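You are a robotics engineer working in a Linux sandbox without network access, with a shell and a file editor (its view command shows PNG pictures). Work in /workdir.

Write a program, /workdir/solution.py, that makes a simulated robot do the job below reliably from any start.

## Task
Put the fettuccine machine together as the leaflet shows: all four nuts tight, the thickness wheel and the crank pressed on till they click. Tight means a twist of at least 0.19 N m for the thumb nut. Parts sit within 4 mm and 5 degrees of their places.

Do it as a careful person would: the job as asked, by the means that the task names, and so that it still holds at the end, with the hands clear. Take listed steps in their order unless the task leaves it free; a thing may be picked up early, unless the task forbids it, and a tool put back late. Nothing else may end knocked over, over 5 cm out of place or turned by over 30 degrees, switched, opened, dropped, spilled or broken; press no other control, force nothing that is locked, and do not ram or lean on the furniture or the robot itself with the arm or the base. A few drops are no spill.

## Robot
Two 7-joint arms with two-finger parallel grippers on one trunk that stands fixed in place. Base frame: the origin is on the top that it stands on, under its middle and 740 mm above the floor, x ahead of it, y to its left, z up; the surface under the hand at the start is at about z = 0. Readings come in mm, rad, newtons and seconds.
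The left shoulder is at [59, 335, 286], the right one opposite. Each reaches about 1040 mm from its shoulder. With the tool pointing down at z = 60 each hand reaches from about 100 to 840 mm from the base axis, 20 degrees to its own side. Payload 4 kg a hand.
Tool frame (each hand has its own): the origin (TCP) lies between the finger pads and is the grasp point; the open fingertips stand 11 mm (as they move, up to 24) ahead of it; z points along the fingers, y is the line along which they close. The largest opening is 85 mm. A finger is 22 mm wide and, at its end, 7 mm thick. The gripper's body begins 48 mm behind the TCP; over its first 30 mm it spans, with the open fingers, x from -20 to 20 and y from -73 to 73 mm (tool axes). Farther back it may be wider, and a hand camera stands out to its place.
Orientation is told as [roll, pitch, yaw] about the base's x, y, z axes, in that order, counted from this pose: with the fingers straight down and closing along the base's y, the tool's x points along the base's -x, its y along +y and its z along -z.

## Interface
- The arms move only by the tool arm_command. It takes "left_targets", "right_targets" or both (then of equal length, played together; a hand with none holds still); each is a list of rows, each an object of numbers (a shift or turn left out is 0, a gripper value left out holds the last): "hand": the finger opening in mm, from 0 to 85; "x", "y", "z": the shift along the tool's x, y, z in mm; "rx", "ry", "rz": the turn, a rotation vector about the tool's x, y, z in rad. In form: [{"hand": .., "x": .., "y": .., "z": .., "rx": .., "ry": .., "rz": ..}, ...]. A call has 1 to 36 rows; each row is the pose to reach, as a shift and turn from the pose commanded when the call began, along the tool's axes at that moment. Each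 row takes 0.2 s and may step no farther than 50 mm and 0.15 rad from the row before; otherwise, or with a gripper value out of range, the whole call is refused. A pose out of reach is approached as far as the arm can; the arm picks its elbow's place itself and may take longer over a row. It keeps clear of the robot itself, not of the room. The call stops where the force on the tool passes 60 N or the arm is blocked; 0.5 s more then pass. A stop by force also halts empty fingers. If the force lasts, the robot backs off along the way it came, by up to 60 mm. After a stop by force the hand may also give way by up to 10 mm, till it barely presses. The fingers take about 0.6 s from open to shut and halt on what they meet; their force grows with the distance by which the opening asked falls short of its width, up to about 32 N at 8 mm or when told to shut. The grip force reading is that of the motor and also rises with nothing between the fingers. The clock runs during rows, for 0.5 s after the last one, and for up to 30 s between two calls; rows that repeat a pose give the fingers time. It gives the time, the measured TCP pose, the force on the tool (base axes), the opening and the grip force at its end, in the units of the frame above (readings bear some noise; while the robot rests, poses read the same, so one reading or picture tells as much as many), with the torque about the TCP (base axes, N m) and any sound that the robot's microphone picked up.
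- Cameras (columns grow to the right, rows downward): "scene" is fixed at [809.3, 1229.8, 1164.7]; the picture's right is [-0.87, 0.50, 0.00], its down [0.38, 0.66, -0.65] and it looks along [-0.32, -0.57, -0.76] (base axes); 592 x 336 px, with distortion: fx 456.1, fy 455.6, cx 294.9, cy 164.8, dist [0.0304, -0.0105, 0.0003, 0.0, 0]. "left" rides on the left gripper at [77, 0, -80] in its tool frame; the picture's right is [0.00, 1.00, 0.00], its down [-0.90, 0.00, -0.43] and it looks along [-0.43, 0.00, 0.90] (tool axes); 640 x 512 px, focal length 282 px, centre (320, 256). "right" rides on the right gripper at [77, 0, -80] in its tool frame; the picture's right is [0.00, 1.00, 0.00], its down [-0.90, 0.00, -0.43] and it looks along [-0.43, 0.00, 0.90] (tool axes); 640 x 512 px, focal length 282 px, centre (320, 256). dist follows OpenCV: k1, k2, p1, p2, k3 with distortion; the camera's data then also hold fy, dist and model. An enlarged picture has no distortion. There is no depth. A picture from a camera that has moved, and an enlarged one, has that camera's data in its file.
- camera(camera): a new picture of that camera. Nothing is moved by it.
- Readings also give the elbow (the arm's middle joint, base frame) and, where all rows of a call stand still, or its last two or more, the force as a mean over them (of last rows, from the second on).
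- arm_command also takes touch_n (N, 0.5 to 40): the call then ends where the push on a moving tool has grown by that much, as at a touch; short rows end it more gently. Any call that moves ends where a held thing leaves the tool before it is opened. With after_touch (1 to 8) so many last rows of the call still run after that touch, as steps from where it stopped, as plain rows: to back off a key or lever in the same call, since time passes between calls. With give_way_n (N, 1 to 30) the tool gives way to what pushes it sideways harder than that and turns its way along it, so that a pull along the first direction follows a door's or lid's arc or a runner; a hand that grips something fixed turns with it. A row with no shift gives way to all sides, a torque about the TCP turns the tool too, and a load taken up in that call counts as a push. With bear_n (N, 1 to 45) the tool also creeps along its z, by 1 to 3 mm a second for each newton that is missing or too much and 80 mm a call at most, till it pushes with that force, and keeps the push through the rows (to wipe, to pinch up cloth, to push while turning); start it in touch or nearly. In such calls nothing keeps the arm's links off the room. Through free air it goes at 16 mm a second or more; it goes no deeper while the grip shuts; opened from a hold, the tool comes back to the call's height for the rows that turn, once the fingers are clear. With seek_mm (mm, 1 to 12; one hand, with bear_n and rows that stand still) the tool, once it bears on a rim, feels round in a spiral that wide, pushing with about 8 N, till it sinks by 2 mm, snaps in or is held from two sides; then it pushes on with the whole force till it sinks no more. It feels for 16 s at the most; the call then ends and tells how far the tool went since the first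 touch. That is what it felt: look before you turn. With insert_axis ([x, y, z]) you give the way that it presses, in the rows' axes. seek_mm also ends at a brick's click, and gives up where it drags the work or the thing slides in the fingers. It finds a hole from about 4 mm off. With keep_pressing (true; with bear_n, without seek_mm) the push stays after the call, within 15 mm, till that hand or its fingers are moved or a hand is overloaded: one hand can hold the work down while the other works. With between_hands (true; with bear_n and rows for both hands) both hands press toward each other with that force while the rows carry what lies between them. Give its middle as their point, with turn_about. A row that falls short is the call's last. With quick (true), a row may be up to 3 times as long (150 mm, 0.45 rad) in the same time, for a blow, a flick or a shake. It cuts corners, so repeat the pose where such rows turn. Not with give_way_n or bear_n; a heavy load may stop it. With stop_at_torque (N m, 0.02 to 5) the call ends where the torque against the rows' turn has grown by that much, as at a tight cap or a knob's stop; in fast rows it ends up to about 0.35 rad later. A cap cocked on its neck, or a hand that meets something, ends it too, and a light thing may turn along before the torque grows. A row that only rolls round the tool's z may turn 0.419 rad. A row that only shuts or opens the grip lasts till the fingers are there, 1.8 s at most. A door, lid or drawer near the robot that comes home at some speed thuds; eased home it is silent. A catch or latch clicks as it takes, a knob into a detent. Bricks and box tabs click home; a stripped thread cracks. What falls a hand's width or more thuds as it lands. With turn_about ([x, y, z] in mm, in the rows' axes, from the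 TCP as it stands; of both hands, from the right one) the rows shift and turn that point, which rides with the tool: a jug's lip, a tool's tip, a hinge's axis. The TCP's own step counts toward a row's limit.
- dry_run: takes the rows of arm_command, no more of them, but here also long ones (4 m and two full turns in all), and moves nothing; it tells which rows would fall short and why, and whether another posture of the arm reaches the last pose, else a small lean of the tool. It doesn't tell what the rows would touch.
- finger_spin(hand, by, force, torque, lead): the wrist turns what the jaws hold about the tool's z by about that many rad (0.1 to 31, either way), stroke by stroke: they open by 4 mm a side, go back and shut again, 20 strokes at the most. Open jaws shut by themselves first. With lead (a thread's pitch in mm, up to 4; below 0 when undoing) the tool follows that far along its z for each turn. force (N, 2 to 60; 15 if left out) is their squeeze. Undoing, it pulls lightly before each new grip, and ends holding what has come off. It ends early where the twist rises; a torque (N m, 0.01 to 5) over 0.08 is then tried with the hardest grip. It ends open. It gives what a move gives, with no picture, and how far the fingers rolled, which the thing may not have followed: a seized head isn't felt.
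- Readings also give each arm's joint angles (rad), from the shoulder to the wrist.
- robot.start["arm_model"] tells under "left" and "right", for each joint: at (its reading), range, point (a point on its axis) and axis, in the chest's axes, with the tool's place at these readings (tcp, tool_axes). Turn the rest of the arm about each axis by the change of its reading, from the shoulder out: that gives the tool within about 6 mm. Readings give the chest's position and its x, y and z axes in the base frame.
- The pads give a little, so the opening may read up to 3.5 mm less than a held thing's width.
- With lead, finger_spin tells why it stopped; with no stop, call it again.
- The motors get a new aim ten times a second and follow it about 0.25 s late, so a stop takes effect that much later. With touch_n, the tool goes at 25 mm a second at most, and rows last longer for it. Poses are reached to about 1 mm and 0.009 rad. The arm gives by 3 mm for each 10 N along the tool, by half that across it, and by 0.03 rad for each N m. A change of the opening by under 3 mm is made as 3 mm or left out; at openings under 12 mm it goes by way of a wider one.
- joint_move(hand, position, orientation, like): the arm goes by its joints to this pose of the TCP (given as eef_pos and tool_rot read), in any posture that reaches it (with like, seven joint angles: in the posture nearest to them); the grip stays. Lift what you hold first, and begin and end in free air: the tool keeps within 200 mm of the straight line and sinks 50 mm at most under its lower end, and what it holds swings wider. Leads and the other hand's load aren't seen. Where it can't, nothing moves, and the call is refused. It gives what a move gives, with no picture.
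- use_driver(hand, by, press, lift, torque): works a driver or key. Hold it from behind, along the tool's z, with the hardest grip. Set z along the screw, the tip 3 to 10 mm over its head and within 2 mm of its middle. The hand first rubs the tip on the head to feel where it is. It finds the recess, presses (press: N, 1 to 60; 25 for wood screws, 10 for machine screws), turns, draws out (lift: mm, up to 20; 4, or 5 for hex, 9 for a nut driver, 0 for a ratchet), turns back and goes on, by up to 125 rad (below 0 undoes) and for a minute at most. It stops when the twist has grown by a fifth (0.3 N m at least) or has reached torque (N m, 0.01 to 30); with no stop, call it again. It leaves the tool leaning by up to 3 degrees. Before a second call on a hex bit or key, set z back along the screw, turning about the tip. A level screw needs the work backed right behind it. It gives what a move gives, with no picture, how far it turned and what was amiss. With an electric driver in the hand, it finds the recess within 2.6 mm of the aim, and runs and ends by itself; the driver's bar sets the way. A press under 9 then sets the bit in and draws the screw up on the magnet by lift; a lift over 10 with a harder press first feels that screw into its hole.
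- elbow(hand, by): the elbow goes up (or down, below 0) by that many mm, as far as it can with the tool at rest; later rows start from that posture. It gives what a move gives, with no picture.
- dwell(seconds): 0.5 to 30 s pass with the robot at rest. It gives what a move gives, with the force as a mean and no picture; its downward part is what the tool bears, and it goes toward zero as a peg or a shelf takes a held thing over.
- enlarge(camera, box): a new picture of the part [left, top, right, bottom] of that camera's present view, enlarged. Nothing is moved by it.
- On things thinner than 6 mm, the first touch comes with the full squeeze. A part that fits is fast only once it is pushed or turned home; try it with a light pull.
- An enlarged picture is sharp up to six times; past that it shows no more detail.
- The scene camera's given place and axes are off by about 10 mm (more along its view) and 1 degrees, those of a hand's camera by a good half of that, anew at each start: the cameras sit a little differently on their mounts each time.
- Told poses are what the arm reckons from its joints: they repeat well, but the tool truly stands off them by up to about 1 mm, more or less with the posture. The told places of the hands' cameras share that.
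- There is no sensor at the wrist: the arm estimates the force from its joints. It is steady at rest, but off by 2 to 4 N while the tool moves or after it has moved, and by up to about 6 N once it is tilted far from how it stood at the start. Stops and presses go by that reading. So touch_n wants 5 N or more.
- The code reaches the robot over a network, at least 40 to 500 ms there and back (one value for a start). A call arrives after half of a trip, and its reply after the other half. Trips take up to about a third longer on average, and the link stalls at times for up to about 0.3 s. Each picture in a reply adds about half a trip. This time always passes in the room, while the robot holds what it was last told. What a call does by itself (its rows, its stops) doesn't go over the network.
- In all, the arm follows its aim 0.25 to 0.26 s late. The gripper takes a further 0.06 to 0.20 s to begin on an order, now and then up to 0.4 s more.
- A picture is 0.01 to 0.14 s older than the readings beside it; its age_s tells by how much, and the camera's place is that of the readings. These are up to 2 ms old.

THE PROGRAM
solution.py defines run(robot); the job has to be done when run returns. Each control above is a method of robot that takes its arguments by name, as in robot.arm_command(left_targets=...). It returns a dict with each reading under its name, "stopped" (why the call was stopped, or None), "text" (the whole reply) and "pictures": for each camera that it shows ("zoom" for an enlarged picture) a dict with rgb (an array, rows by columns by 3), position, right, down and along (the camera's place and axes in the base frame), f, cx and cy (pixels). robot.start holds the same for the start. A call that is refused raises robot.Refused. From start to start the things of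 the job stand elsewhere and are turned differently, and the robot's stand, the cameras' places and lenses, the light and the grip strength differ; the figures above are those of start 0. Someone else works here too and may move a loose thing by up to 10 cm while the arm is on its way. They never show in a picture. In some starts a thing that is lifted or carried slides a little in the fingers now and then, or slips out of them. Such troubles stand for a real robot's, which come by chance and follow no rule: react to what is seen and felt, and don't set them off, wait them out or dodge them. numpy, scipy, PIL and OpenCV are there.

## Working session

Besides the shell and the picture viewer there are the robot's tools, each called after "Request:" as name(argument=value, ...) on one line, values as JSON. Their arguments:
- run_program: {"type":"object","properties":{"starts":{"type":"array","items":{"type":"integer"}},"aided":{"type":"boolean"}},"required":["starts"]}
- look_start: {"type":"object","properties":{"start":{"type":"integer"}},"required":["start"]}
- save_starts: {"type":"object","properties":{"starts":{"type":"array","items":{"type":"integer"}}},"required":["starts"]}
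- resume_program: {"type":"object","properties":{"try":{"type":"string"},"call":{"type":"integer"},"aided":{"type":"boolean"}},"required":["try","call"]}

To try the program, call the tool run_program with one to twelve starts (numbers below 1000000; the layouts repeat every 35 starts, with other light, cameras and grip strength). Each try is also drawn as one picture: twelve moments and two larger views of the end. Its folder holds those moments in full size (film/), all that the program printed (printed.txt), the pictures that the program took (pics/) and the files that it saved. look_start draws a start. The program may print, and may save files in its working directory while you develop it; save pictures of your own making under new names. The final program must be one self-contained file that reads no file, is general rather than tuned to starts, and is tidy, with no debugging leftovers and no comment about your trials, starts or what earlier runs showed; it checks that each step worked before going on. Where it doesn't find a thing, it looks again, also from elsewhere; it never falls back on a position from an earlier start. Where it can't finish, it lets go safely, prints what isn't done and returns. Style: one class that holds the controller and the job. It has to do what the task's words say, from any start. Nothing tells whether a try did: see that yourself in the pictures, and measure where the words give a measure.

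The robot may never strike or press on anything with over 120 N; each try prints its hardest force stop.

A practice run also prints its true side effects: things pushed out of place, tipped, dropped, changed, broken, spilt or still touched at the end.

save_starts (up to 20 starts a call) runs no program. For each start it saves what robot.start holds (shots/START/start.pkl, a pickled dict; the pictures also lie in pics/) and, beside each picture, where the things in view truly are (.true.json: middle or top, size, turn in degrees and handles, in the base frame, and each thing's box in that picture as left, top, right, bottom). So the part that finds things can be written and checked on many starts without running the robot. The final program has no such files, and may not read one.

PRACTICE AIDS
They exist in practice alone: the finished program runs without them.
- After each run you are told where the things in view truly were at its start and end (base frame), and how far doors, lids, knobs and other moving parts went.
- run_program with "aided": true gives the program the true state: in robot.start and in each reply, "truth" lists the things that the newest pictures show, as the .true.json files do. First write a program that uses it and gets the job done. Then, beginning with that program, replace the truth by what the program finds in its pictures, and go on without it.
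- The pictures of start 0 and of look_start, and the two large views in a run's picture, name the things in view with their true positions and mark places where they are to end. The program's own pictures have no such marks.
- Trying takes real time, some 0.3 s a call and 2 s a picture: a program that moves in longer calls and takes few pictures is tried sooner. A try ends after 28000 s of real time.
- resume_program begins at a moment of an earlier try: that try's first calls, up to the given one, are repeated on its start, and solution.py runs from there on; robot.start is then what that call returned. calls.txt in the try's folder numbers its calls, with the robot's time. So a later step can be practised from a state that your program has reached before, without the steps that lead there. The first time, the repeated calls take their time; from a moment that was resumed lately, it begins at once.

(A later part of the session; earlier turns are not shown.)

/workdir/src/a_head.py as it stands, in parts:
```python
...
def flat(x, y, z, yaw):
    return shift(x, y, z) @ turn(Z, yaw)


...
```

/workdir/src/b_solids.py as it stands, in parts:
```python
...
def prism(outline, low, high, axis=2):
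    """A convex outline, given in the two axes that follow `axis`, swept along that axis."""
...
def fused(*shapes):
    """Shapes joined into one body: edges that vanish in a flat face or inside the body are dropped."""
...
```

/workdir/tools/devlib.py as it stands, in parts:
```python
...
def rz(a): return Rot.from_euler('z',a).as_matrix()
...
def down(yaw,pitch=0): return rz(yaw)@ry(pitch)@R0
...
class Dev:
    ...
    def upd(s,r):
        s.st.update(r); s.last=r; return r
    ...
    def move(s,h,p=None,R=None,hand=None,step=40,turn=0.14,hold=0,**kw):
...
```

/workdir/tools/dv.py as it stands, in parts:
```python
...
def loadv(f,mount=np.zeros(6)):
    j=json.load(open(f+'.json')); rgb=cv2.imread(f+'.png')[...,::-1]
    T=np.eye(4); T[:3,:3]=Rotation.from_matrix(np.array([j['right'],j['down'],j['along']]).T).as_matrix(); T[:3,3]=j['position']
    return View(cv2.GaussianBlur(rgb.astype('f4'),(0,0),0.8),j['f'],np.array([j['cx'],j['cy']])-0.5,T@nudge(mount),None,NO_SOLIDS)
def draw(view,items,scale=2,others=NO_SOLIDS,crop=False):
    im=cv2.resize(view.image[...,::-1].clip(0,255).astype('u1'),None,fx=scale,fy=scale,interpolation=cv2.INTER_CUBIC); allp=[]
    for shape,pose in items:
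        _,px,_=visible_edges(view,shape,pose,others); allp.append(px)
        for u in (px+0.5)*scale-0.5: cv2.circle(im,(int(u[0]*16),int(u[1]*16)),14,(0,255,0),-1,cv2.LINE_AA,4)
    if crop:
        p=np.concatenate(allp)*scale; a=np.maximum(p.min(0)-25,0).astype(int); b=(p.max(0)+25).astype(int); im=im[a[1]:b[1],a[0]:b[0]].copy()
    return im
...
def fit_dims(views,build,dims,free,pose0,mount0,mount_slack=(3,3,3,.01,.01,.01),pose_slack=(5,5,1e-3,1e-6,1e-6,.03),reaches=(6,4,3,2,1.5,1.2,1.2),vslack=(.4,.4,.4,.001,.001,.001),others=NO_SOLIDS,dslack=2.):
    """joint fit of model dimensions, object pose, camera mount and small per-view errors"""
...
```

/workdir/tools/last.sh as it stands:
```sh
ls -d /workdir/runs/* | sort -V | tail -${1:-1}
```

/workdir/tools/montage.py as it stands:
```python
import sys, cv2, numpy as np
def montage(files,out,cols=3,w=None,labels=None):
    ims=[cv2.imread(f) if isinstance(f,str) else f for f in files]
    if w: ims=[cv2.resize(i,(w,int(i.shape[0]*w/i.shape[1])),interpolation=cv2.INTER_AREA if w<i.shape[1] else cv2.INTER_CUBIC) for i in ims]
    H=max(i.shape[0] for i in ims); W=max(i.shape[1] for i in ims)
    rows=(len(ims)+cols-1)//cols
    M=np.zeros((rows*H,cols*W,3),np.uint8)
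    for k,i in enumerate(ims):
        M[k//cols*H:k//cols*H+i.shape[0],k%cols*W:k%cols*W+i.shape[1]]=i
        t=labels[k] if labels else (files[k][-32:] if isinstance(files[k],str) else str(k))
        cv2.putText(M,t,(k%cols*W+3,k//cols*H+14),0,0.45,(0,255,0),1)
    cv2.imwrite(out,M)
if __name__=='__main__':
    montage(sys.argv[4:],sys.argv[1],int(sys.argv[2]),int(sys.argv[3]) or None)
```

Request:
run_program(starts=[0], aided=true)

```text
start 0: the program ran to its end; ended at 51 s after 42 calls; force stops 0; side effects: none; picture: runs/010_start0/film.png
truly, at the start (base frame, mm): pasta machine frame middle [342.0, 351.0, 75.0], turned 159.0 degrees; long grooved roller middle [377.0, 39.0, 24.0], turned 174.0 degrees; short grooved roller middle [471.0, 24.0, 24.0], turned 173.0 degrees; smooth roller middle [424.0, 26.0, 24.0], turned 173.0 degrees; smooth roller middle [330.0, 29.0, 24.0], turned 173.0 degrees; scraper comb middle [290.0, 31.0, 32.0], turned 88.0 degrees; feed chute middle [229.0, 33.0, 51.0], turned 88.0 degrees; flour dish middle [293.0, 703.0, 13.0], turned 99.0 degrees; bearing bar middle [307.0, 545.0, 11.0], turned 90.0 degrees; bearing bar middle [307.0, 600.0, 11.0], turned 90.0 degrees; thumb nut middle [430.0, 545.0, 13.0], turned 90.0 degrees; thumb nut middle [430.0, 600.0, 13.0], turned 90.0 degrees; thumb nut middle [482.0, 545.0, 13.0], turned 90.0 degrees; thumb nut middle [482.0, 600.0, 13.0], turned 90.0 degrees; thickness wheel middle [457.0, 767.0, 14.0], turned 90.0 degrees; hand crank middle [448.0, 690.0, 14.0], turned 180.0 degrees
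truly, at the end (base frame, mm): pasta machine frame middle [342.0, 351.0, 75.0], turned 159.0 degrees; long grooved roller middle [377.0, 39.0, 24.0], turned 174.0 degrees; short grooved roller middle [471.0, 24.0, 24.0], turned 173.0 degrees; smooth roller middle [424.0, 26.0, 24.0], turned 173.0 degrees; smooth roller middle [330.0, 29.0, 24.0], turned 173.0 degrees; scraper comb middle [290.0, 31.0, 32.0], turned 88.0 degrees; feed chute middle [229.0, 33.0, 51.0], turned 88.0 degrees; flour dish middle [293.0, 703.0, 13.0], turned 99.0 degrees; bearing bar middle [307.0, 545.0, 11.0], turned 90.0 degrees; bearing bar middle [307.0, 600.0, 11.0], turned 90.0 degrees; thumb nut middle [430.0, 545.0, 13.0], turned 90.0 degrees; thumb nut middle [430.0, 600.0, 13.0], turned 90.0 degrees; thumb nut middle [482.0, 545.0, 13.0], turned 90.0 degrees; thumb nut middle [482.0, 600.0, 13.0], turned 90.0 degrees; thickness wheel middle [457.0, 767.0, 14.0], turned 90.0 degrees; hand crank middle [448.0, 690.0, 14.0], turned 180.0 degrees
096, 0.894, 1.957, -0.091, 1.171, -0.344] None []
move left [308.5 364.  287.3] err [0.1 0.2 0.1] [-0.55 -0.16  0.11] F [-0.6, -0.5, -0.2] w 85.3 q [0.609, 0.417, 0.766, 1.717, 0.037, 1.686, 0.555] None []
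move left [222.9 330.4 248.8] err [-1.2 -0.6 -0.8] [ 0.16  0.11 -0.16] F [2.1, 0.8, 0.5] w 85.3 q [0.84, 0.019, 0.709, 2.138, 0.082, 1.375, 0.208] None []
move left [372.2 339.6 240.4] err [0.7 1.6 0.5] [0.06 0.15 0.4 ] F [0.8, -0.3, -0.2] w 85.3 q [0.724, 0.145, 0.855, 1.977, -0.098, 1.112, 0.532] None []
move left [340.5 351.7 308.7] err [-0.7 -0.4  0.5] [-0.12 -0.61 -0.14] F [1.3, -1.2, 0.0] w 85.3 q [0.752, 0.099, 0.836, 1.799, 0.017, 1.461, 0.452] None []
move left [351.2 323.7 236. ] err [-0.4  0.3 -0.4] [ 0.41  0.5  -0.11] F [1.3, -0.5, 0.6] w 85.3 q [0.702, 0.033, 0.752, 2.086, -0.065, 1.026, 1.237] None []
move left [298.8 300.  301.4] err [ 0.3 -0.3  0.2] [ 0.02 -0.23 -0.1 ] F [-0.3, 0.1, 0.1] w 85.3 q [0.998, -0.138, 0.328, 2.079, 0.433, 1.339, 1.129] None []
move left [347.1 425.7 255.5] err [-0.8  0.4 -0.8] [-0.56  0.21  0.27] F [0.6, 0.2, 0.2] w 85.3 q [1.0, -0.065, 1.192, 2.073, 0.188, 1.035, 2.033] None []
move left [320.6 361.1 426.6] err [-0.6 -1.  -0.6] [ 0.26 -0.2  -0.22] F [0.2, 0.6, -0.4] w 85.3 q [0.771, -0.176, 0.667, 1.602, 0.154, 1.698, 1.061] None []
move left [450. 300. 300.] err [ 0.7  1.1 -0.6] [0.17 0.4  0.32] F [-0.3, 0.8, -0.5] w 85.3 q [0.689, 0.26, 0.798, 1.653, -0.188, 1.318, 0.134] None []
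move left [450. 300. 300.] err [-0.7 -0.5  0.5] [-0.23 -0.4  -0.13] F [1.3, 0.6, -0.3] w 0.0 q [0.934, 0.328, 1.164, 1.674, -0.314, 1.34, -1.286] None []
move right [400. -80. 330.] err [-0.1  0.7 -0.1] [0.   0.11 0.  ] F [0.7, -1.3, 1.0] w 85.3 q [0.644, 0.271, 0.017, 1.466, -0.005, 1.407, 2.515] None []
move right [400. -80. 330.] err [-0.8  1.7 -2.1] [-24.93  -0.21   0.43] F [-1.3, -1.0, 2.6] w 85.3 q [-0.496, 0.225, -0.852, 1.808, -0.482, 1.03, 3.046] stopped in row 6 (right hand): the arm was blocked (upper arm on something outside); the commanded pose is now the measured one []
move left [400. 200. 300.] err [-0.1 -0.5 -0.6] [0.   0.   0.23] F [-0.1, 0.2, 0.6] w 0.0 q [1.44, 0.578, 1.712, 1.747, -0.572, 1.497, -2.801] None []
move left [400. 200. 300.] err [ 0.  -0.1  0.8] [ 0.    0.17 -0.18] F [0.6, 0.1, 0.5] w 85.3 q [1.333, 0.272, 1.244, 1.74, -0.267, 1.325, -1.6] None []
move left [400. 200. 300.] err [ 0.1 -0.1 -0.5] [-0.17 -0.11 -0.13] F [0.0, 0.0, 0.2] w 24.8 q [1.34, 0.267, 1.248, 1.747, -0.265, 1.314, -1.604] None []
```

```bash
cd /workdir; r=$(tools/last.sh); python3 tools/montage.py tmp/m1.png 4 440 $r/h*.png $r/grip*.png $r/fing25.png; grep -c stopped $r/printed.txt
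```

```text
2
```

View /workdir/tmp/m1.png

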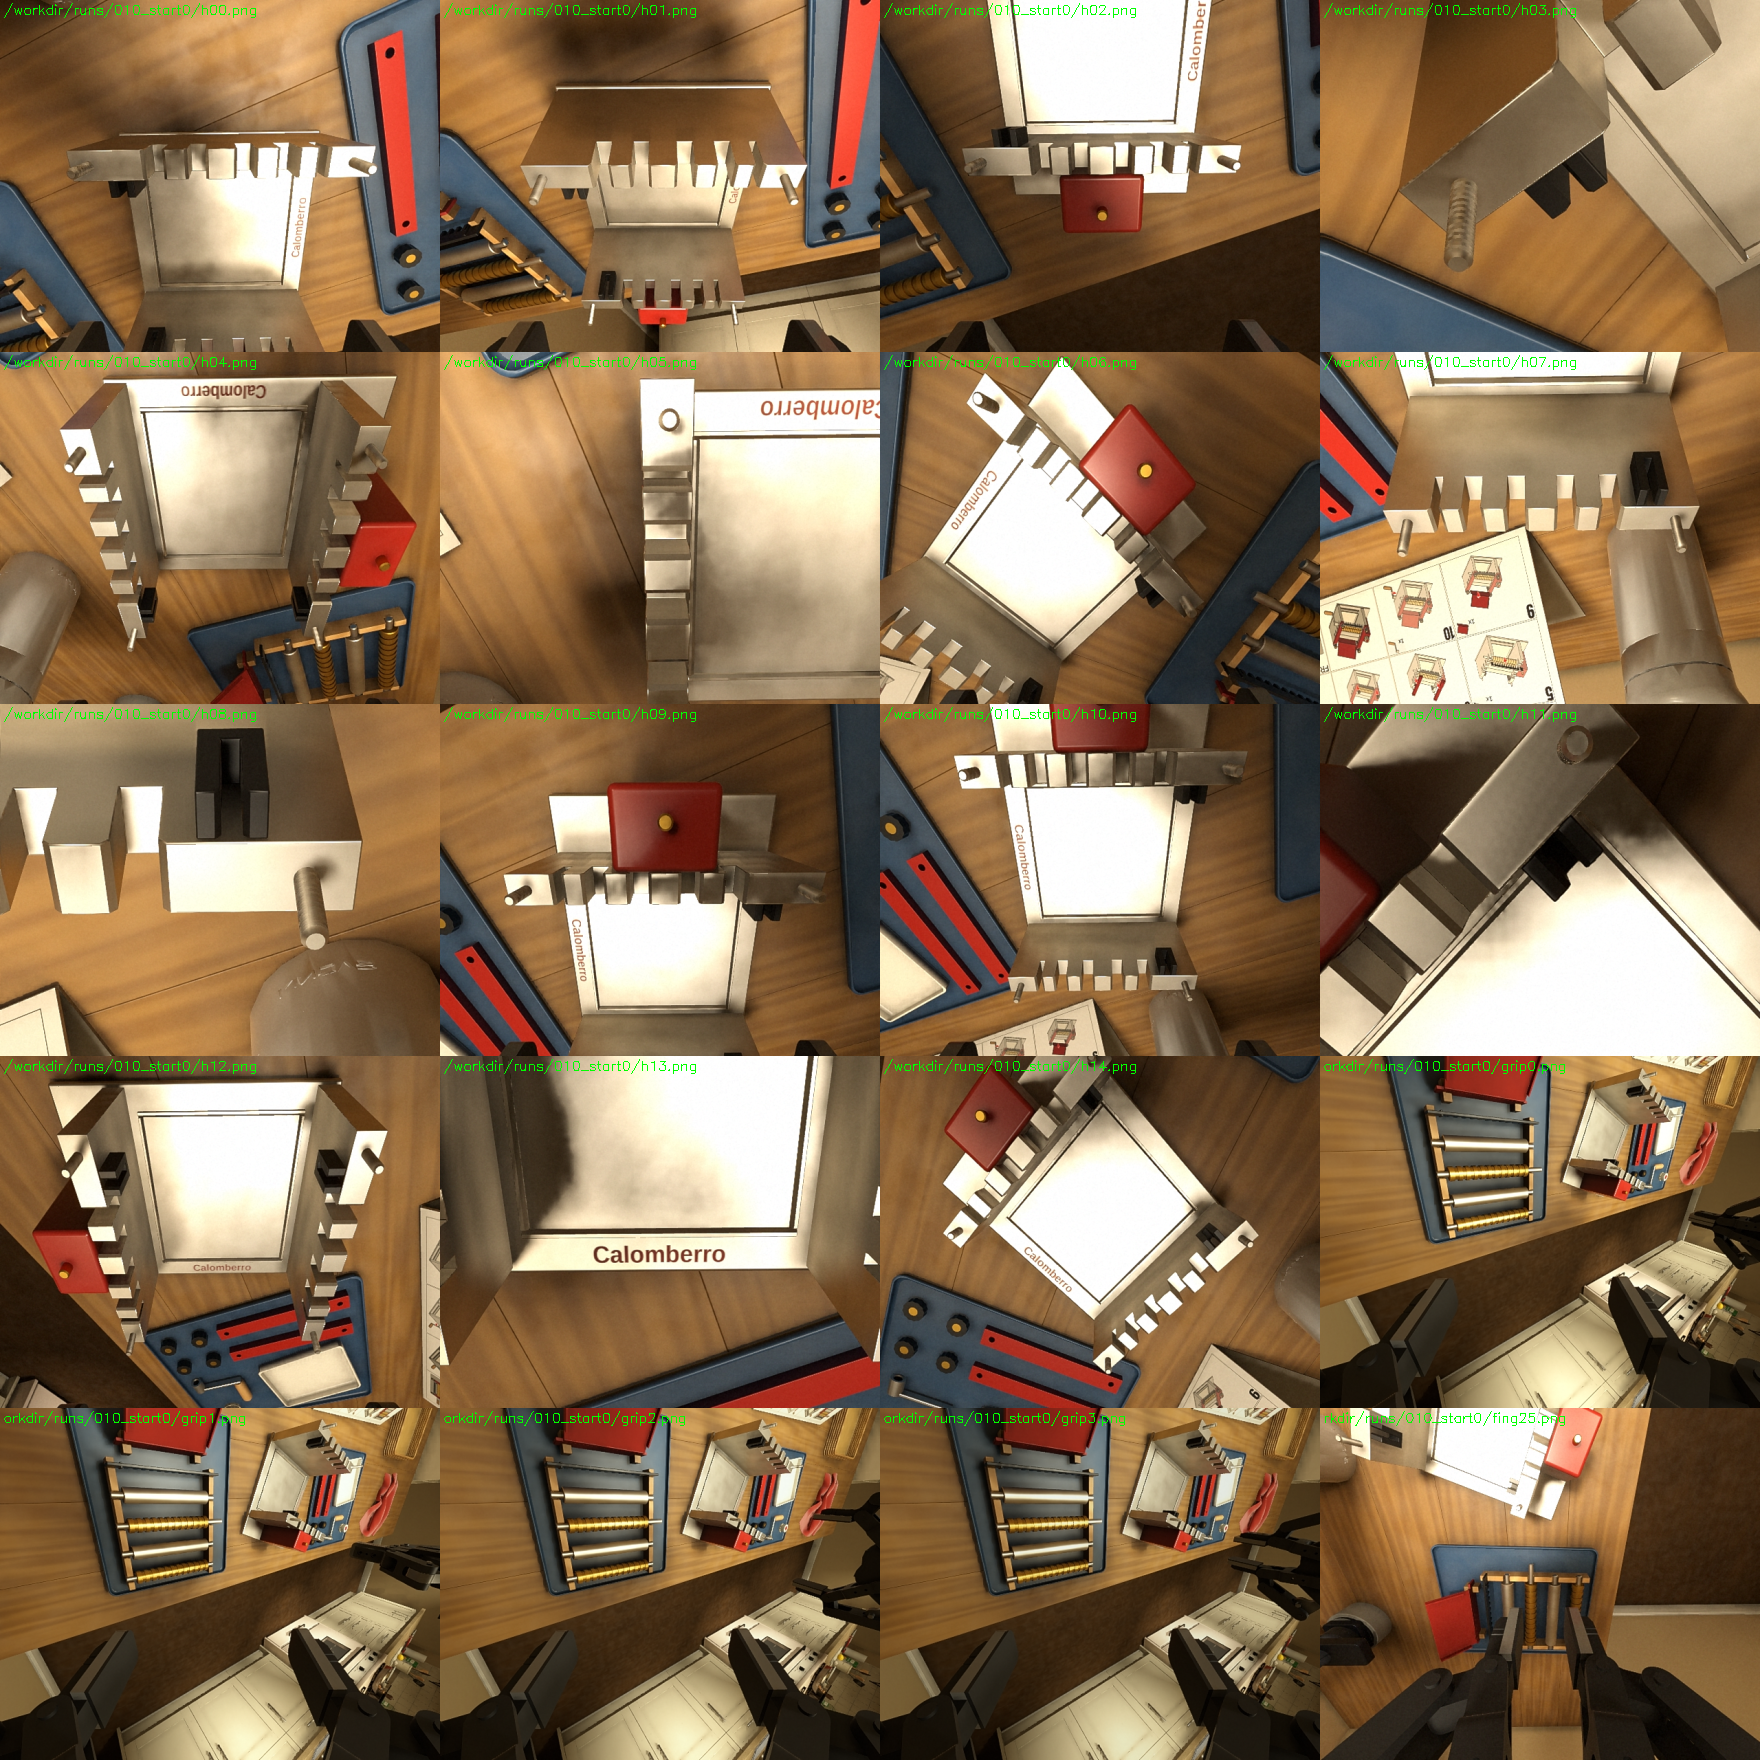

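```bash
cd /workdir
cat > tools/fit_frame.py <<'E'
from dv import *
def build(d):
    g=type('o',(),d); parts=[box((g.bx0,g.bx1),(-g.by,g.by),(0,g.bz)),box((g.gx0,-g.xo),(-g.gy,g.gy),(g.bz,g.gz)),rod((g.px,0),g.pr,g.gz,g.pz)]
    slots=[(g.yc,g.wc),(g.y4,g.w),(g.y3,g.w),(g.y2,g.w),(g.y1,g.w)]
    for s in(-1,1):
        parts.append(box((s*g.xi,s*g.xo),(-g.cy,g.cy),(g.bz,g.zs)))
        ends=[(-g.cy,0)]+[e for y,w in slots for e in((y-w/2,g.cw),(y+w/2,g.cw))]+[(g.cy,0)]
        for (a,ca),(b,cb) in zip(ends[::2],ends[1::2]):
            o=[(a,g.zs),(b,g.zs)]+([(b,g.zt-g.ch)] if cb else [])+[(b-cb,g.zt),(a+ca,g.zt)]+([(a,g.zt-g.ch)] if ca else [])
            parts.append(prism(o,s*g.xi,s*g.xo,0))
        for t in(-1,1):
            parts.append(rod((s*g.sx,t*g.sy),g.sr,g.zt,g.sz))
            parts.append(prism([(g.uy+t*a,b) for a,b in[(g.uw/2,g.uz0),(g.uo,g.uz0),(g.uo,g.uz1),(g.uw/2+g.ucw,g.uz1),(g.uw/2,g.uz1-g.uch)]],s*g.xi,s*g.ux,0))
        parts.append(box((s*g.xi,s*g.ux),(g.uy-g.uw/2,g.uy+g.uw/2),(g.uz0,g.uzb)))
        parts.append(box((s*g.rx,s*(g.rx+g.rw)),(-g.ry-g.rw,g.ry+g.rw),(g.bz,g.rz)))
        parts.append(box((-g.rx,g.rx),(s*g.ry,s*(g.ry+g.rw)),(g.bz,g.rz)))
    return fused(*parts)
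dims=dict(bx0=-140,bx1=98,by=95,bz=6,gx0=-138,gy=30,gz=129,px=-121,pr=3.3,pz=139,yc=-63.5,wc=5,y4=-42,y3=-16,y2=15,y1=41,w=10.8,xi=79,xo=97,cy=92,zs=105,cw=1.5,ch=4,zt=128,sx=88,sy=81,sr=2.9,sz=150,
  uy=63,uw=5,uo=8,uz0=96,uz1=126,ucw=1.2,uch=3,ux=70,uzb=100,rx=68,ry=73,rw=3,rz=9)
if __name__=='__main__':
    V=[loadv('/workdir/runs/007_start0/'+k) for k in 'f0 f1 f2 f3 f4 f5 g0 g1 g2 g3'.split()]+[loadv('/workdir/runs/010_start0/h%02d'%k) for k in range(15)]
    pose=flat(322,358.5,0,159*DEG); m=np.array([0,0,0,-.018,-.004,.01])
    wide=[v for v in V if v.f<650]
    dims,pose,m,_=fit_dims(wide,build,dims,['zt','xi','xo','cy'],pose,m,reaches=(8,6,4,3,2))
    dims,pose,m,W=fit_dims(wide,build,dims,list(dims),pose,m,reaches=(3,3,2,2,1.5))
    dims,pose,m,W=fit_dims(V,build,dims,list(dims),pose,m,reaches=(4,3,2,1.5,1.2))
    import pickle; pickle.dump((dims,pose,m),open('/workdir/tmp/frame.pkl','wb'))
    sh=build(dims)
    montage([draw(W[k],[(sh,pose)],1.4) for k in (2,17,18,20)],'/workdir/tmp/m1.png',2)
E
cd tools; time python3 fit_frame.py
```

```text
median miss 0.64 n 41057
zt=122.44(0.09), xi=79.43(0.03), xo=97.26(0.03), cy=93.36(0.04)
pose [322.818 357.965   0.   ] [ -0.    -0.   159.43] mount [-2.236  2.856  8.592 -0.193  0.094  0.331] sd [0.175 0.135 0.113 0.02  0.045 0.061]
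view errs rms [0.265 0.633 0.42  0.079 0.034 0.034]Traceback (most recent call last):
  File "/workdir/tools/fit_frame.py", line 25, in <module>
    dims,pose,m,W=fit_dims(wide,build,dims,list(dims),pose,m,reaches=(3,3,2,2,1.5))
                  ~~~~~~~~^^^^^^^^^^^^^^^^^^^^^^^^^^^^^^^^^^^^^^^^^^^^^^^^^^^^^^^^^
  File "/workdir/tools/dv.py", line 47, in fit_dims
    q=p.copy(); q[i]+=0.01; s2=build(D(q)); dP.append([(outline(s2,e)[0]-b)/0.01 for e,b in zip(eyes,base)])
                                                        ~~~~~~~~~~~~~~~~^~
ValueError: operands could not be broadcast together with shapes (4235,3) (4221,3) 

real	0m58.409s
user	0m59.772s
sys	0m1.496s
```

View /workdir/tmp/m1.png

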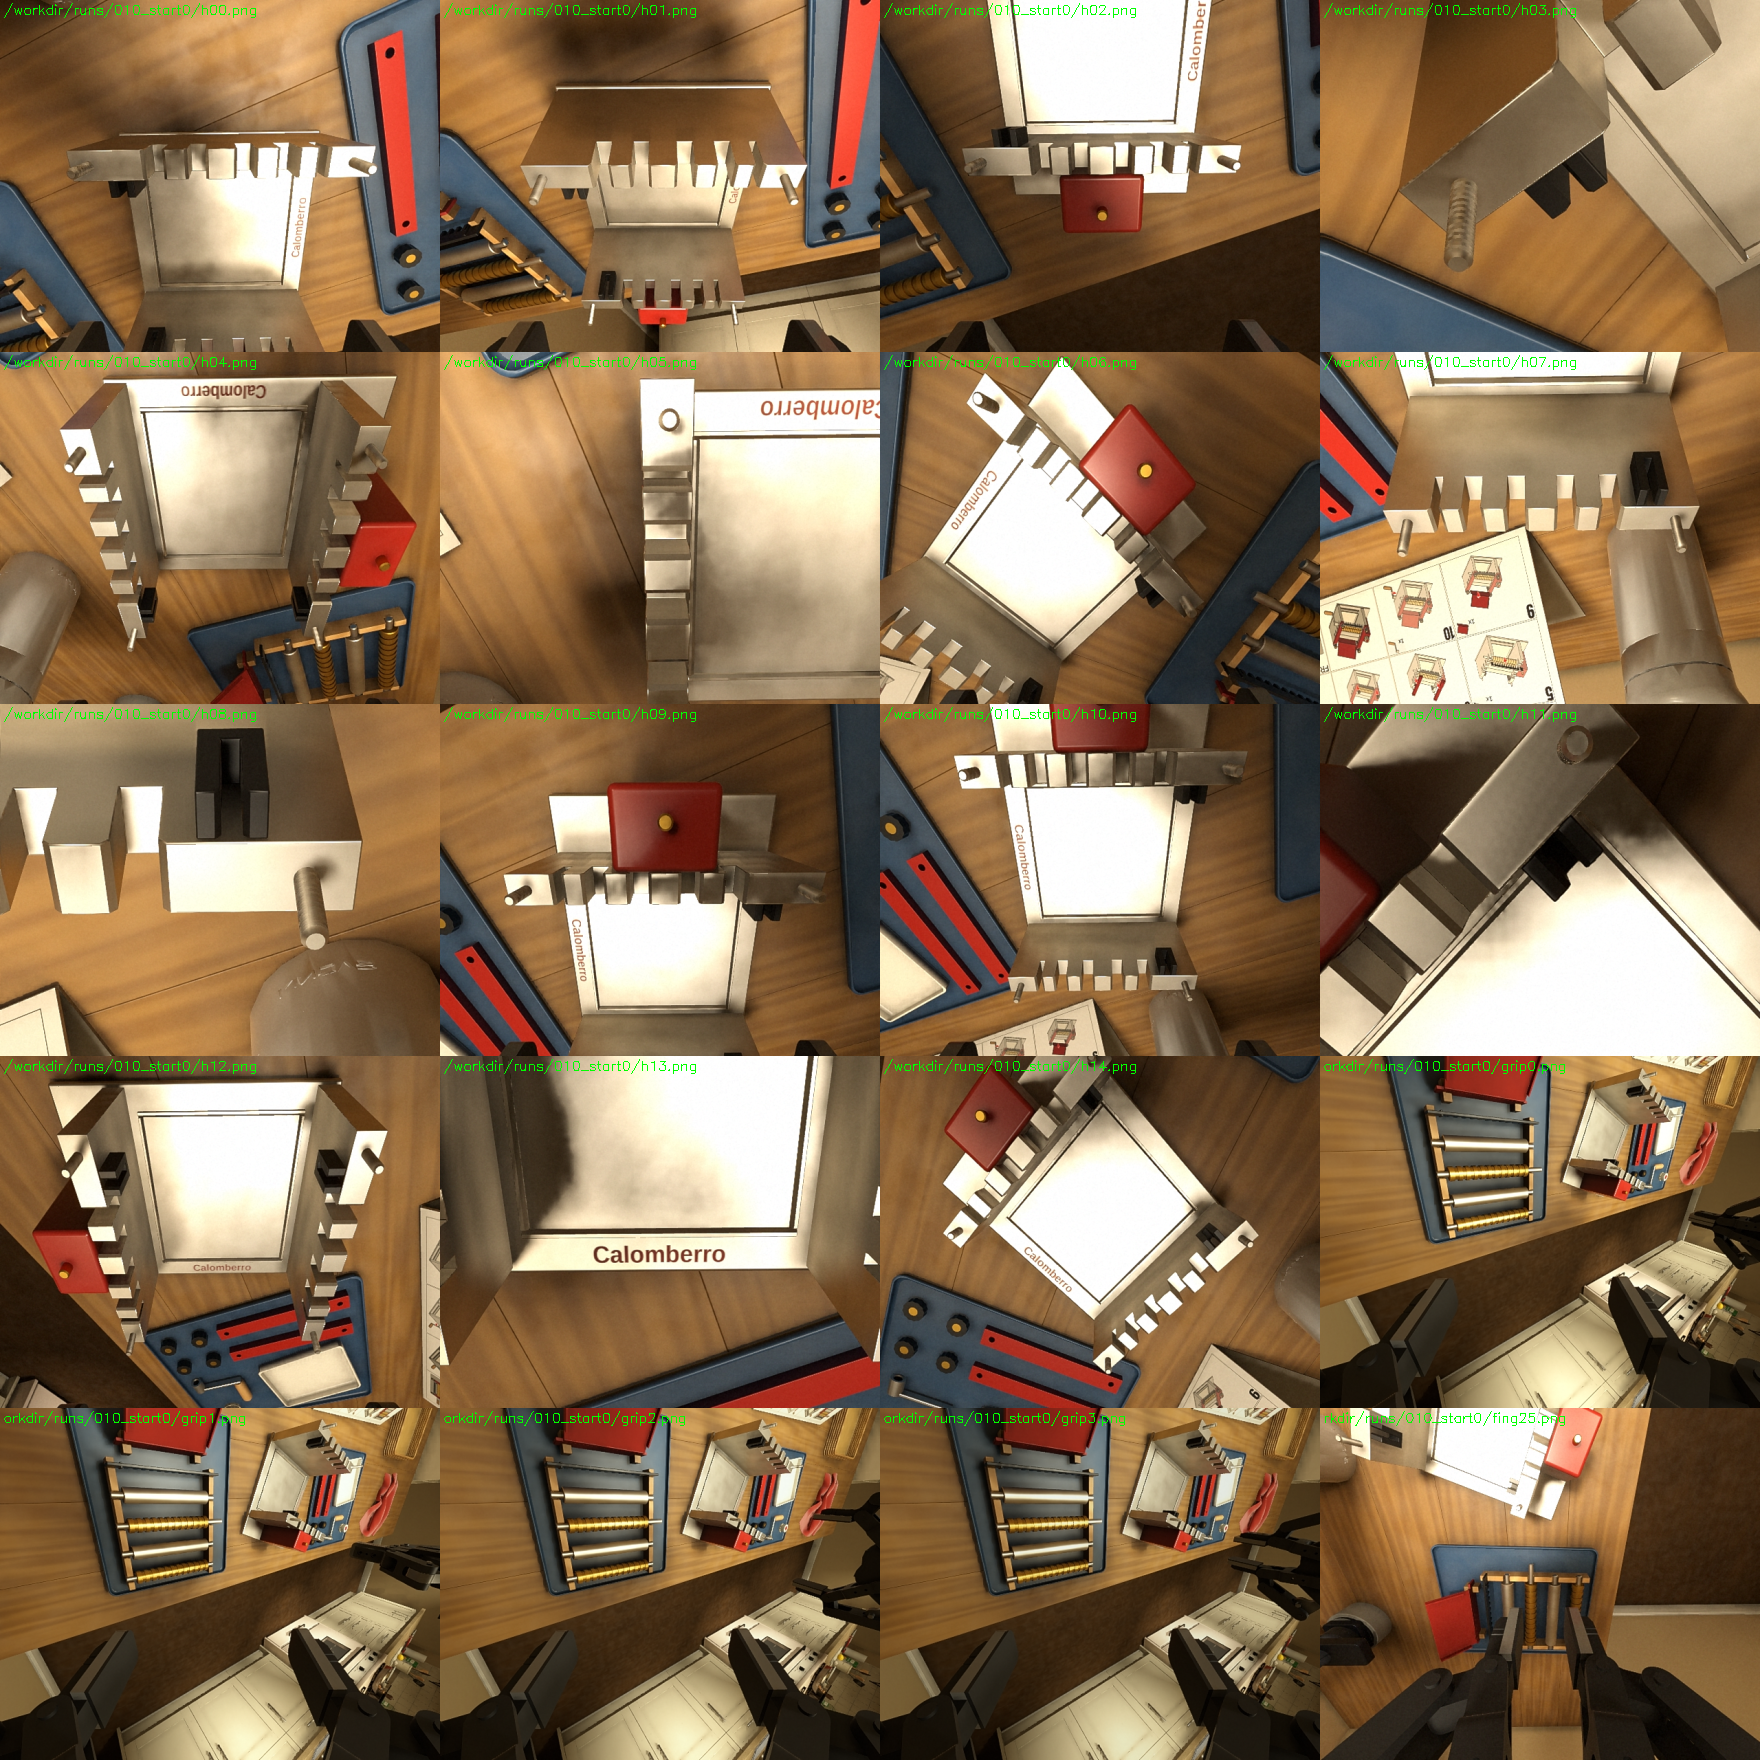

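```bash
cd /workdir/tools; sed -i 's/^from dv import \*/from dv import *\nimport dv/; s/return fused(\*parts)/return dv.fused(*parts)/; s/zt=128/zt=123/; s/gz=129/gz=124/; s/pz=139/pz=134/; s/zs=105/zs=100/; s/uz0=96,uz1=126/uz0=91,uz1=121/; s/uzb=100/uzb=95/; s/m=np.array(\[0,0,0,-.018,-.004,.01\])/m=np.array([-2,3,8,-.003,.002,.006])/' fit_frame.py; sed -i "/\['zt','xi','xo','cy'\]/d; s/reaches=(3,3,2,2,1.5)/reaches=(5,4,3,2,2,1.5)/" fit_frame.py;  time python3 fit_frame.py
```

```text
median miss 0.25 n 43410
bx0=-138.55(0.19), bx1=96.79(0.18), by=93.47(0.12), bz=11.03(0.41), gx0=-138.05(0.21), gy=29.34(0.08), gz=124.12(0.41), px=-121.87(0.19), pr=2.99(0.08), pz=135.33(0.48), yc=-62.08(0.09), wc=4.90(0.08), y4=-41.07(0.07), y3=-15.06(0.05), y2=14.93(0.05), y1=40.94(0.07), w=10.88(0.05), xi=78.13(0.10), xo=95.79(0.12), cy=91.81(0.12), zs=95.82(0.38), cw=1.85(0.03), ch=2.25(0.12), zt=124.11(0.37), sx=86.95(0.11), sy=80.03(0.11), sr=2.85(0.03), sz=148.13(0.40), uy=62.92(0.09), uw=5.17(0.17), uo=7.78(0.06), uz0=90.59(0.44), uz1=123.25(0.40), ucw=1.22(0.12), uch=2.03(0.37), ux=67.10(0.10), uzb=95.19(0.77), rx=66.68(0.09), ry=71.71(0.10), rw=2.25(0.04), rz=11.61(0.42)
pose [323.044 358.233   0.   ] [ -0.      0.    159.407] mount [-2.223  2.155 11.762 -0.281  0.075  0.349] sd [0.158 0.262 0.483 0.02  0.041 0.055]
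view errs rms [0.193 0.216 0.215 0.072 0.047 0.049]
median miss 0.26 n 49660
bx0=-138.48(0.16), bx1=96.78(0.16), by=93.41(0.10), bz=11.54(0.38), gx0=-138.01(0.19), gy=29.27(0.09), gz=124.54(0.42), px=-121.83(0.17), pr=2.97(0.08), pz=135.78(0.46), yc=-62.08(0.07), wc=4.86(0.08), y4=-41.07(0.06), y3=-15.08(0.04), y2=14.91(0.04), y1=40.91(0.05), w=10.85(0.04), xi=78.10(0.08), xo=95.76(0.10), cy=91.78(0.10), zs=96.20(0.36), cw=1.87(0.03), ch=2.14(0.11), zt=124.50(0.34), sx=86.94(0.09), sy=80.00(0.09), sr=2.86(0.03), sz=148.50(0.37), uy=62.88(0.07), uw=5.01(0.14), uo=7.83(0.05), uz0=91.00(0.41), uz1=123.59(0.36), ucw=1.32(0.10), uch=1.72(0.32), ux=67.09(0.08), uzb=95.55(0.68), rx=66.65(0.07), ry=71.72(0.08), rw=2.33(0.03), rz=11.69(0.39)
pose [323.074 358.201   0.   ] [ -0.      0.    159.429] mount [-2.19   2.267 11.51  -0.283  0.079  0.332] sd [0.135 0.232 0.383 0.019 0.036 0.047]
view errs rms [0.201 0.209 0.202 0.063 0.041 0.041]
real	1m28.695s
user	1m30.687s
sys	0m3.084s
```

```bash
cd /workdir
cat > tmp/body.py <<'E'
def run(robot):
    d=Dev(robot)
    c=np.array([323.07,358.2,0]); a=159.43*D
    L=lambda x,y,z: c+rz(a)@np.array([x,y,z])
    def touch(name,p,z0,z1,R,safe=200):
        d.move('left',[p[0],p[1],safe],R,hand=0)
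        d.move('left',[p[0],p[1],z0],R)
        r=d.move('left',[p[0],p[1],z1],R,step=1,touch_n=5)
        r=d.upd(robot.dwell(seconds=0.5))
        print('TOUCH',name,r['left_eef_pos'],r['left_ft_force'])
        d.move('left',[p[0],p[1],safe],R)
    R=down(a-270*D)
    d.move('left',[400,480,250],R,hand=0)
    touch('table',[500,450],35,15,R)
    touch('tray',[390,650],40,15,R)
    touch('plate',L(0,0,0),50,22,R)
    touch('cheek',L(-87,60,0),160,140,R)
    touch('stud',L(-87,80,0),185,165,R)
    touch('pin',L(-122,0,0),170,150,R)
    # grip the gearbox-side cheek at its rear, lift
    d.move('left',L(87,0,200),R,hand=50)
    d.move('left',L(87,0,125),R)
    r=d.move('left',hand=0,hold=3); print(r['text'])
    r=d.upd(robot.dwell(seconds=0.5)); print(r['left_ft_force'])
    r=d.move('left',L(87,0,135),R,step=2,hold=3); print(r['left_ft_force'],r['left_wrist_torque'])
    r=d.move('left',L(87,0,125),R,step=2,hold=3); print(r['left_ft_force'],r['left_wrist_torque'])
    for k in range(1,5):
        r=d.move('left',L(87-15*k,0,125),R,step=3); print(r['left_ft_force'],r['left_wrist_torque'])
    c=L(-60,0,0)
    for k in range(1,9):
        a-=6*D
        r=d.move('left',L(87,0,125),down(a-270*D),step=3); print(r['left_ft_force'],r['left_wrist_torque'])
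    d.move('left',hand=50,hold=2)
    d.move('left',L(87,0,250))
E
cat tools/devlib.py tmp/body.py > solution.py
```

```text
(no output)
```

Request:
run_program(starts=[0], aided=true)

```text
start 0: the program ran to its end; ended at 92 s after 51 calls; force stops 0; side effects: none; picture: runs/011_start0/film.png
truly, at the start (base frame, mm): pasta machine frame middle [342.0, 351.0, 75.0], turned 159.0 degrees; long grooved roller middle [377.0, 39.0, 24.0], turned 174.0 degrees; short grooved roller middle [471.0, 24.0, 24.0], turned 173.0 degrees; smooth roller middle [424.0, 26.0, 24.0], turned 173.0 degrees; smooth roller middle [330.0, 29.0, 24.0], turned 173.0 degrees; scraper comb middle [290.0, 31.0, 32.0], turned 88.0 degrees; feed chute middle [229.0, 33.0, 51.0], turned 88.0 degrees; flour dish middle [293.0, 703.0, 13.0], turned 99.0 degrees; bearing bar middle [307.0, 545.0, 11.0], turned 90.0 degrees; bearing bar middle [307.0, 600.0, 11.0], turned 90.0 degrees; thumb nut middle [430.0, 545.0, 13.0], turned 90.0 degrees; thumb nut middle [430.0, 600.0, 13.0], turned 90.0 degrees; thumb nut middle [482.0, 545.0, 13.0], turned 90.0 degrees; thumb nut middle [482.0, 600.0, 13.0], turned 90.0 degrees; thickness wheel middle [457.0, 767.0, 14.0], turned 90.0 degrees; hand crank middle [448.0, 690.0, 14.0], turned 180.0 degrees
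truly, at the end (base frame, mm): pasta machine frame middle [428.0, 346.0, 75.0], turned 139.0 degrees; long grooved roller middle [377.0, 39.0, 24.0], turned 174.0 degrees; short grooved roller middle [471.0, 24.0, 24.0], turned 173.0 degrees; smooth roller middle [424.0, 26.0, 24.0], turned 173.0 degrees; smooth roller middle [330.0, 29.0, 24.0], turned 173.0 degrees; scraper comb middle [290.0, 31.0, 32.0], turned 88.0 degrees; feed chute middle [229.0, 33.0, 51.0], turned 88.0 degrees; flour dish middle [293.0, 703.0, 13.0], turned 99.0 degrees; bearing bar middle [307.0, 545.0, 11.0], turned 90.0 degrees; bearing bar middle [307.0, 600.0, 11.0], turned 90.0 degrees; thumb nut middle [430.0, 545.0, 13.0], turned 90.0 degrees; thumb nut middle [430.0, 600.0, 13.0], turned 90.0 degrees; thumb nut middle [482.0, 545.0, 13.0], turned 90.0 degrees; thumb nut middle [482.0, 600.0, 13.0], turned 90.0 degrees; thickness wheel middle [457.0, 767.0, 14.0], turned 90.0 degrees; hand crank middle [448.0, 690.0, 14.0], turned 180.0 degrees
, -0.17, 0.2]
move left [269.7 378.2 125. ] err [-0.1  0.4  0.4] [-0.06  0.33 -0.36] F [-8.0, 3.1, -4.0] w 18.1 q [-0.351, 0.131, -0.129, 2.463, 0.031, 0.555, -1.011] None []
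[-8.0, 3.1, -4.0] [0.04, -0.2, -0.1]
move left [283.7 373.  125. ] err [-1.5  0.6  0.7] [ 0.    0.   -0.13] F [-10.2, 5.0, -0.4] w 18.1 q [-0.321, 0.15, -0.134, 2.436, 0.037, 0.557, -1.052] None []
[-10.2, 5.0, -0.4] [-0.01, -0.11, -0.05]
move left [297.8 367.7 125. ] err [ 0.6 -0.8  0.6] [-0.04 -0.11  0.16] F [-10.4, 5.8, -1.4] w 18.1 q [-0.284, 0.176, -0.14, 2.4, 0.044, 0.565, -1.107] None []
[-10.4, 5.8, -1.4] [-0.32, -0.05, -0.04]
move left [301.4 376.  125. ] err [ 3.4 -0.9  0.7] [-0.33 -0.16  1.46] F [-5.7, -0.7, 0.4] w 18.3 q [-0.323, 0.192, -0.147, 2.379, 0.042, 0.571, -0.991] None []
[-5.7, -0.7, 0.4] [0.12, -0.23, 0.64]
move left [305.9 384.  125. ] err [ 2.4 -0.1  0.6] [ 0.06 -0.65 -0.33] F [0.4, -4.5, -3.3] w 20.0 q [-0.363, 0.197, -0.162, 2.372, 0.058, 0.565, -0.841] None []
[0.4, -4.5, -3.3] [0.44, -0.25, 0.71]
move left [311.2 391.4 125. ] err [-0.6 -1.7  0.4] [-0.06  0.2  -0.35] F [-2.1, -6.2, 2.0] w 21.1 q [-0.393, 0.215, -0.178, 2.349, 0.066, 0.586, -0.73] None []
[-2.1, -6.2, 2.0] [0.03, -0.28, 0.6]
move left [317.3 398.2 125. ] err [-2.   0.4  0.2] [0.04 0.2  0.27] F [-7.0, -5.2, 4.4] w 22.0 q [-0.426, 0.229, -0.188, 2.33, 0.08, 0.592, -0.623] None []
[-7.0, -5.2, 4.4] [-0.21, -0.2, 0.58]
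move left [324.  404.3 125. ] err [-2.2  1.  -0.2] [-0.08  0.46 -0.15] F [-9.7, -0.3, 5.3] w 22.8 q [-0.461, 0.248, -0.209, 2.304, 0.089, 0.604, -0.501] None []
[-9.7, -0.3, 5.3] [-0.27, 0.18, 0.53]
move left [331.3 409.7 125. ] err [ 0.8  2.2 -0.2] [ 0.57 -0.24  0.07] F [-7.8, 2.3, 2.9] w 23.7 q [-0.475, 0.262, -0.223, 2.283, 0.113, 0.599, -0.419] None []
[-7.8, 2.3, 2.9] [0.16, 0.2, 0.62]
move left [339.2 414.3 125. ] err [-0.3  0.8 -0.5] [0.08 0.1  0.28] F [-8.1, 5.0, 0.5] w 24.4 q [-0.503, 0.283, -0.246, 2.255, 0.119, 0.618, -0.316] None []
[-8.1, 5.0, 0.5] [0.37, 0.03, 0.49]
move left [347.5 418.1 125. ] err [ 2.8  1.  -0.8] [-0.11 -0.35 -0.03] F [-4.9, 8.1, -2.0] w 24.8 q [-0.525, 0.304, -0.271, 2.225, 0.133, 0.623, -0.215] None []
[-4.9, 8.1, -2.0] [0.41, 0.09, 0.67]
move left [350.3 419.1 124.2] err [0. 0. 0.] [0.05 0.02 0.29] F [0.7, -0.1, -0.3] w 50.4 q [-0.524, 0.304, -0.269, 2.225, 0.133, 0.623, -0.218] None []
move left [347.5 418.1 250. ] err [ 0.5 -4.   1.7] [-0.19 -0.62 -1.49] F [0.1, -0.5, 0.4] w 50.4 q [-0.581, 0.051, -0.295, 2.002, 0.005, 1.077, -0.068] None []
```

```bash
cd /workdir; r=$(tools/last.sh); grep -E "TOUCH|stopped|^\[|grasp_force" $r/printed.txt | cut -c1-260
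```

```text
move left [500. 450.  15.] err [0.9 0.  8.9] [ 0.03 -0.25  0.39] F [-0.6, 0.2, 1.0] w 0.0 q [-0.194, 0.74, 0.112, 1.826, -0.138, 0.579, -0.826] stopped in row 14 (left hand): the force on the tool changed by as much as was asked; the commanded pose now lies on
TOUCH table [500.9, 450.0, 23.9] [-0.7, 0.0, 0.8]
move left [390. 650.  15.] err [ 0.4  0.  12.7] [ 0.15  0.07 -0.24] F [0.3, 0.7, 0.6] w 0.0 q [-0.651, 0.74, 0.18, 1.812, -0.208, 0.609, -0.251] stopped in row 17 (left hand): the force on the tool changed by as much as was asked; the commanded pose now lies o
TOUCH tray [390.5, 650.1, 27.7] [0.3, 0.7, 0.4]
move left [323.1 358.2  22. ] err [ 0.3  0.5 13.8] [ 0.05 -0.2  -0.01] F [0.3, 0.2, 1.1] w 0.0 q [-0.091, 0.504, 0.028, 2.445, -0.072, 0.188, -1.026] stopped in row 18 (left hand): the force on the tool changed by as much as was asked; the commanded pose now l
TOUCH plate [323.4, 358.7, 35.8] [0.3, 0.2, 1.0]
move left [383.4 271.5 140. ] err [0.1 0.2 8.8] [ 0.17 -0.19 -0.3 ] F [0.0, -0.5, 1.5] w 0.0 q [0.168, 0.279, -0.012, 2.122, 0.01, 0.738, -1.393] stopped in row 15 (left hand): the force on the tool changed by as much as was asked; the commanded pose now lies 
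TOUCH cheek [383.7, 271.6, 148.9] [0.3, -0.6, 1.1]
move left [376.4 252.7 165. ] err [-0.2 -0.3  8.6] [-0.15 -0.07 -0.13] F [-0.2, -0.6, 1.3] w 0.0 q [0.211, 0.225, -0.028, 2.087, 0.005, 0.827, -1.452] stopped in row 15 (left hand): the force on the tool changed by as much as was asked; the commanded pose now 
TOUCH stud [376.3, 252.4, 173.6] [0.0, -0.5, 0.9]
move left [437.3 315.3 150. ] err [-0.1 -0.4  9.9] [-0.15 -0.07  0.16] F [0.6, 0.7, 1.4] w 0.0 q [0.065, 0.351, 0.038, 1.958, -0.021, 0.833, -1.229] stopped in row 13 (left hand): the force on the tool changed by as much as was asked; the commanded pose now li
TOUCH pin [437.2, 314.9, 159.9] [0.5, 0.8, 1.0]
left_grasp_force: 31.5
right_grasp_force: 0.1
[-2.5, 3.2, 1.3]
[2.6, 0.6, -13.8] [0.27, 0.24, 0.22]
[-2.8, 2.6, -5.8] [0.04, 0.05, 0.38]
[-8.5, 4.3, -4.9] [0.0, -0.17, 0.2]
[-8.0, 3.1, -4.0] [0.04, -0.2, -0.1]
[-10.2, 5.0, -0.4] [-0.01, -0.11, -0.05]
[-10.4, 5.8, -1.4] [-0.32, -0.05, -0.04]
[-5.7, -0.7, 0.4] [0.12, -0.23, 0.64]
[0.4, -4.5, -3.3] [0.44, -0.25, 0.71]
[-2.1, -6.2, 2.0] [0.03, -0.28, 0.6]
[-7.0, -5.2, 4.4] [-0.21, -0.2, 0.58]
[-9.7, -0.3, 5.3] [-0.27, 0.18, 0.53]
[-7.8, 2.3, 2.9] [0.16, 0.2, 0.62]
[-8.1, 5.0, 0.5] [0.37, 0.03, 0.49]
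[-4.9, 8.1, -2.0] [0.41, 0.09, 0.67]
```

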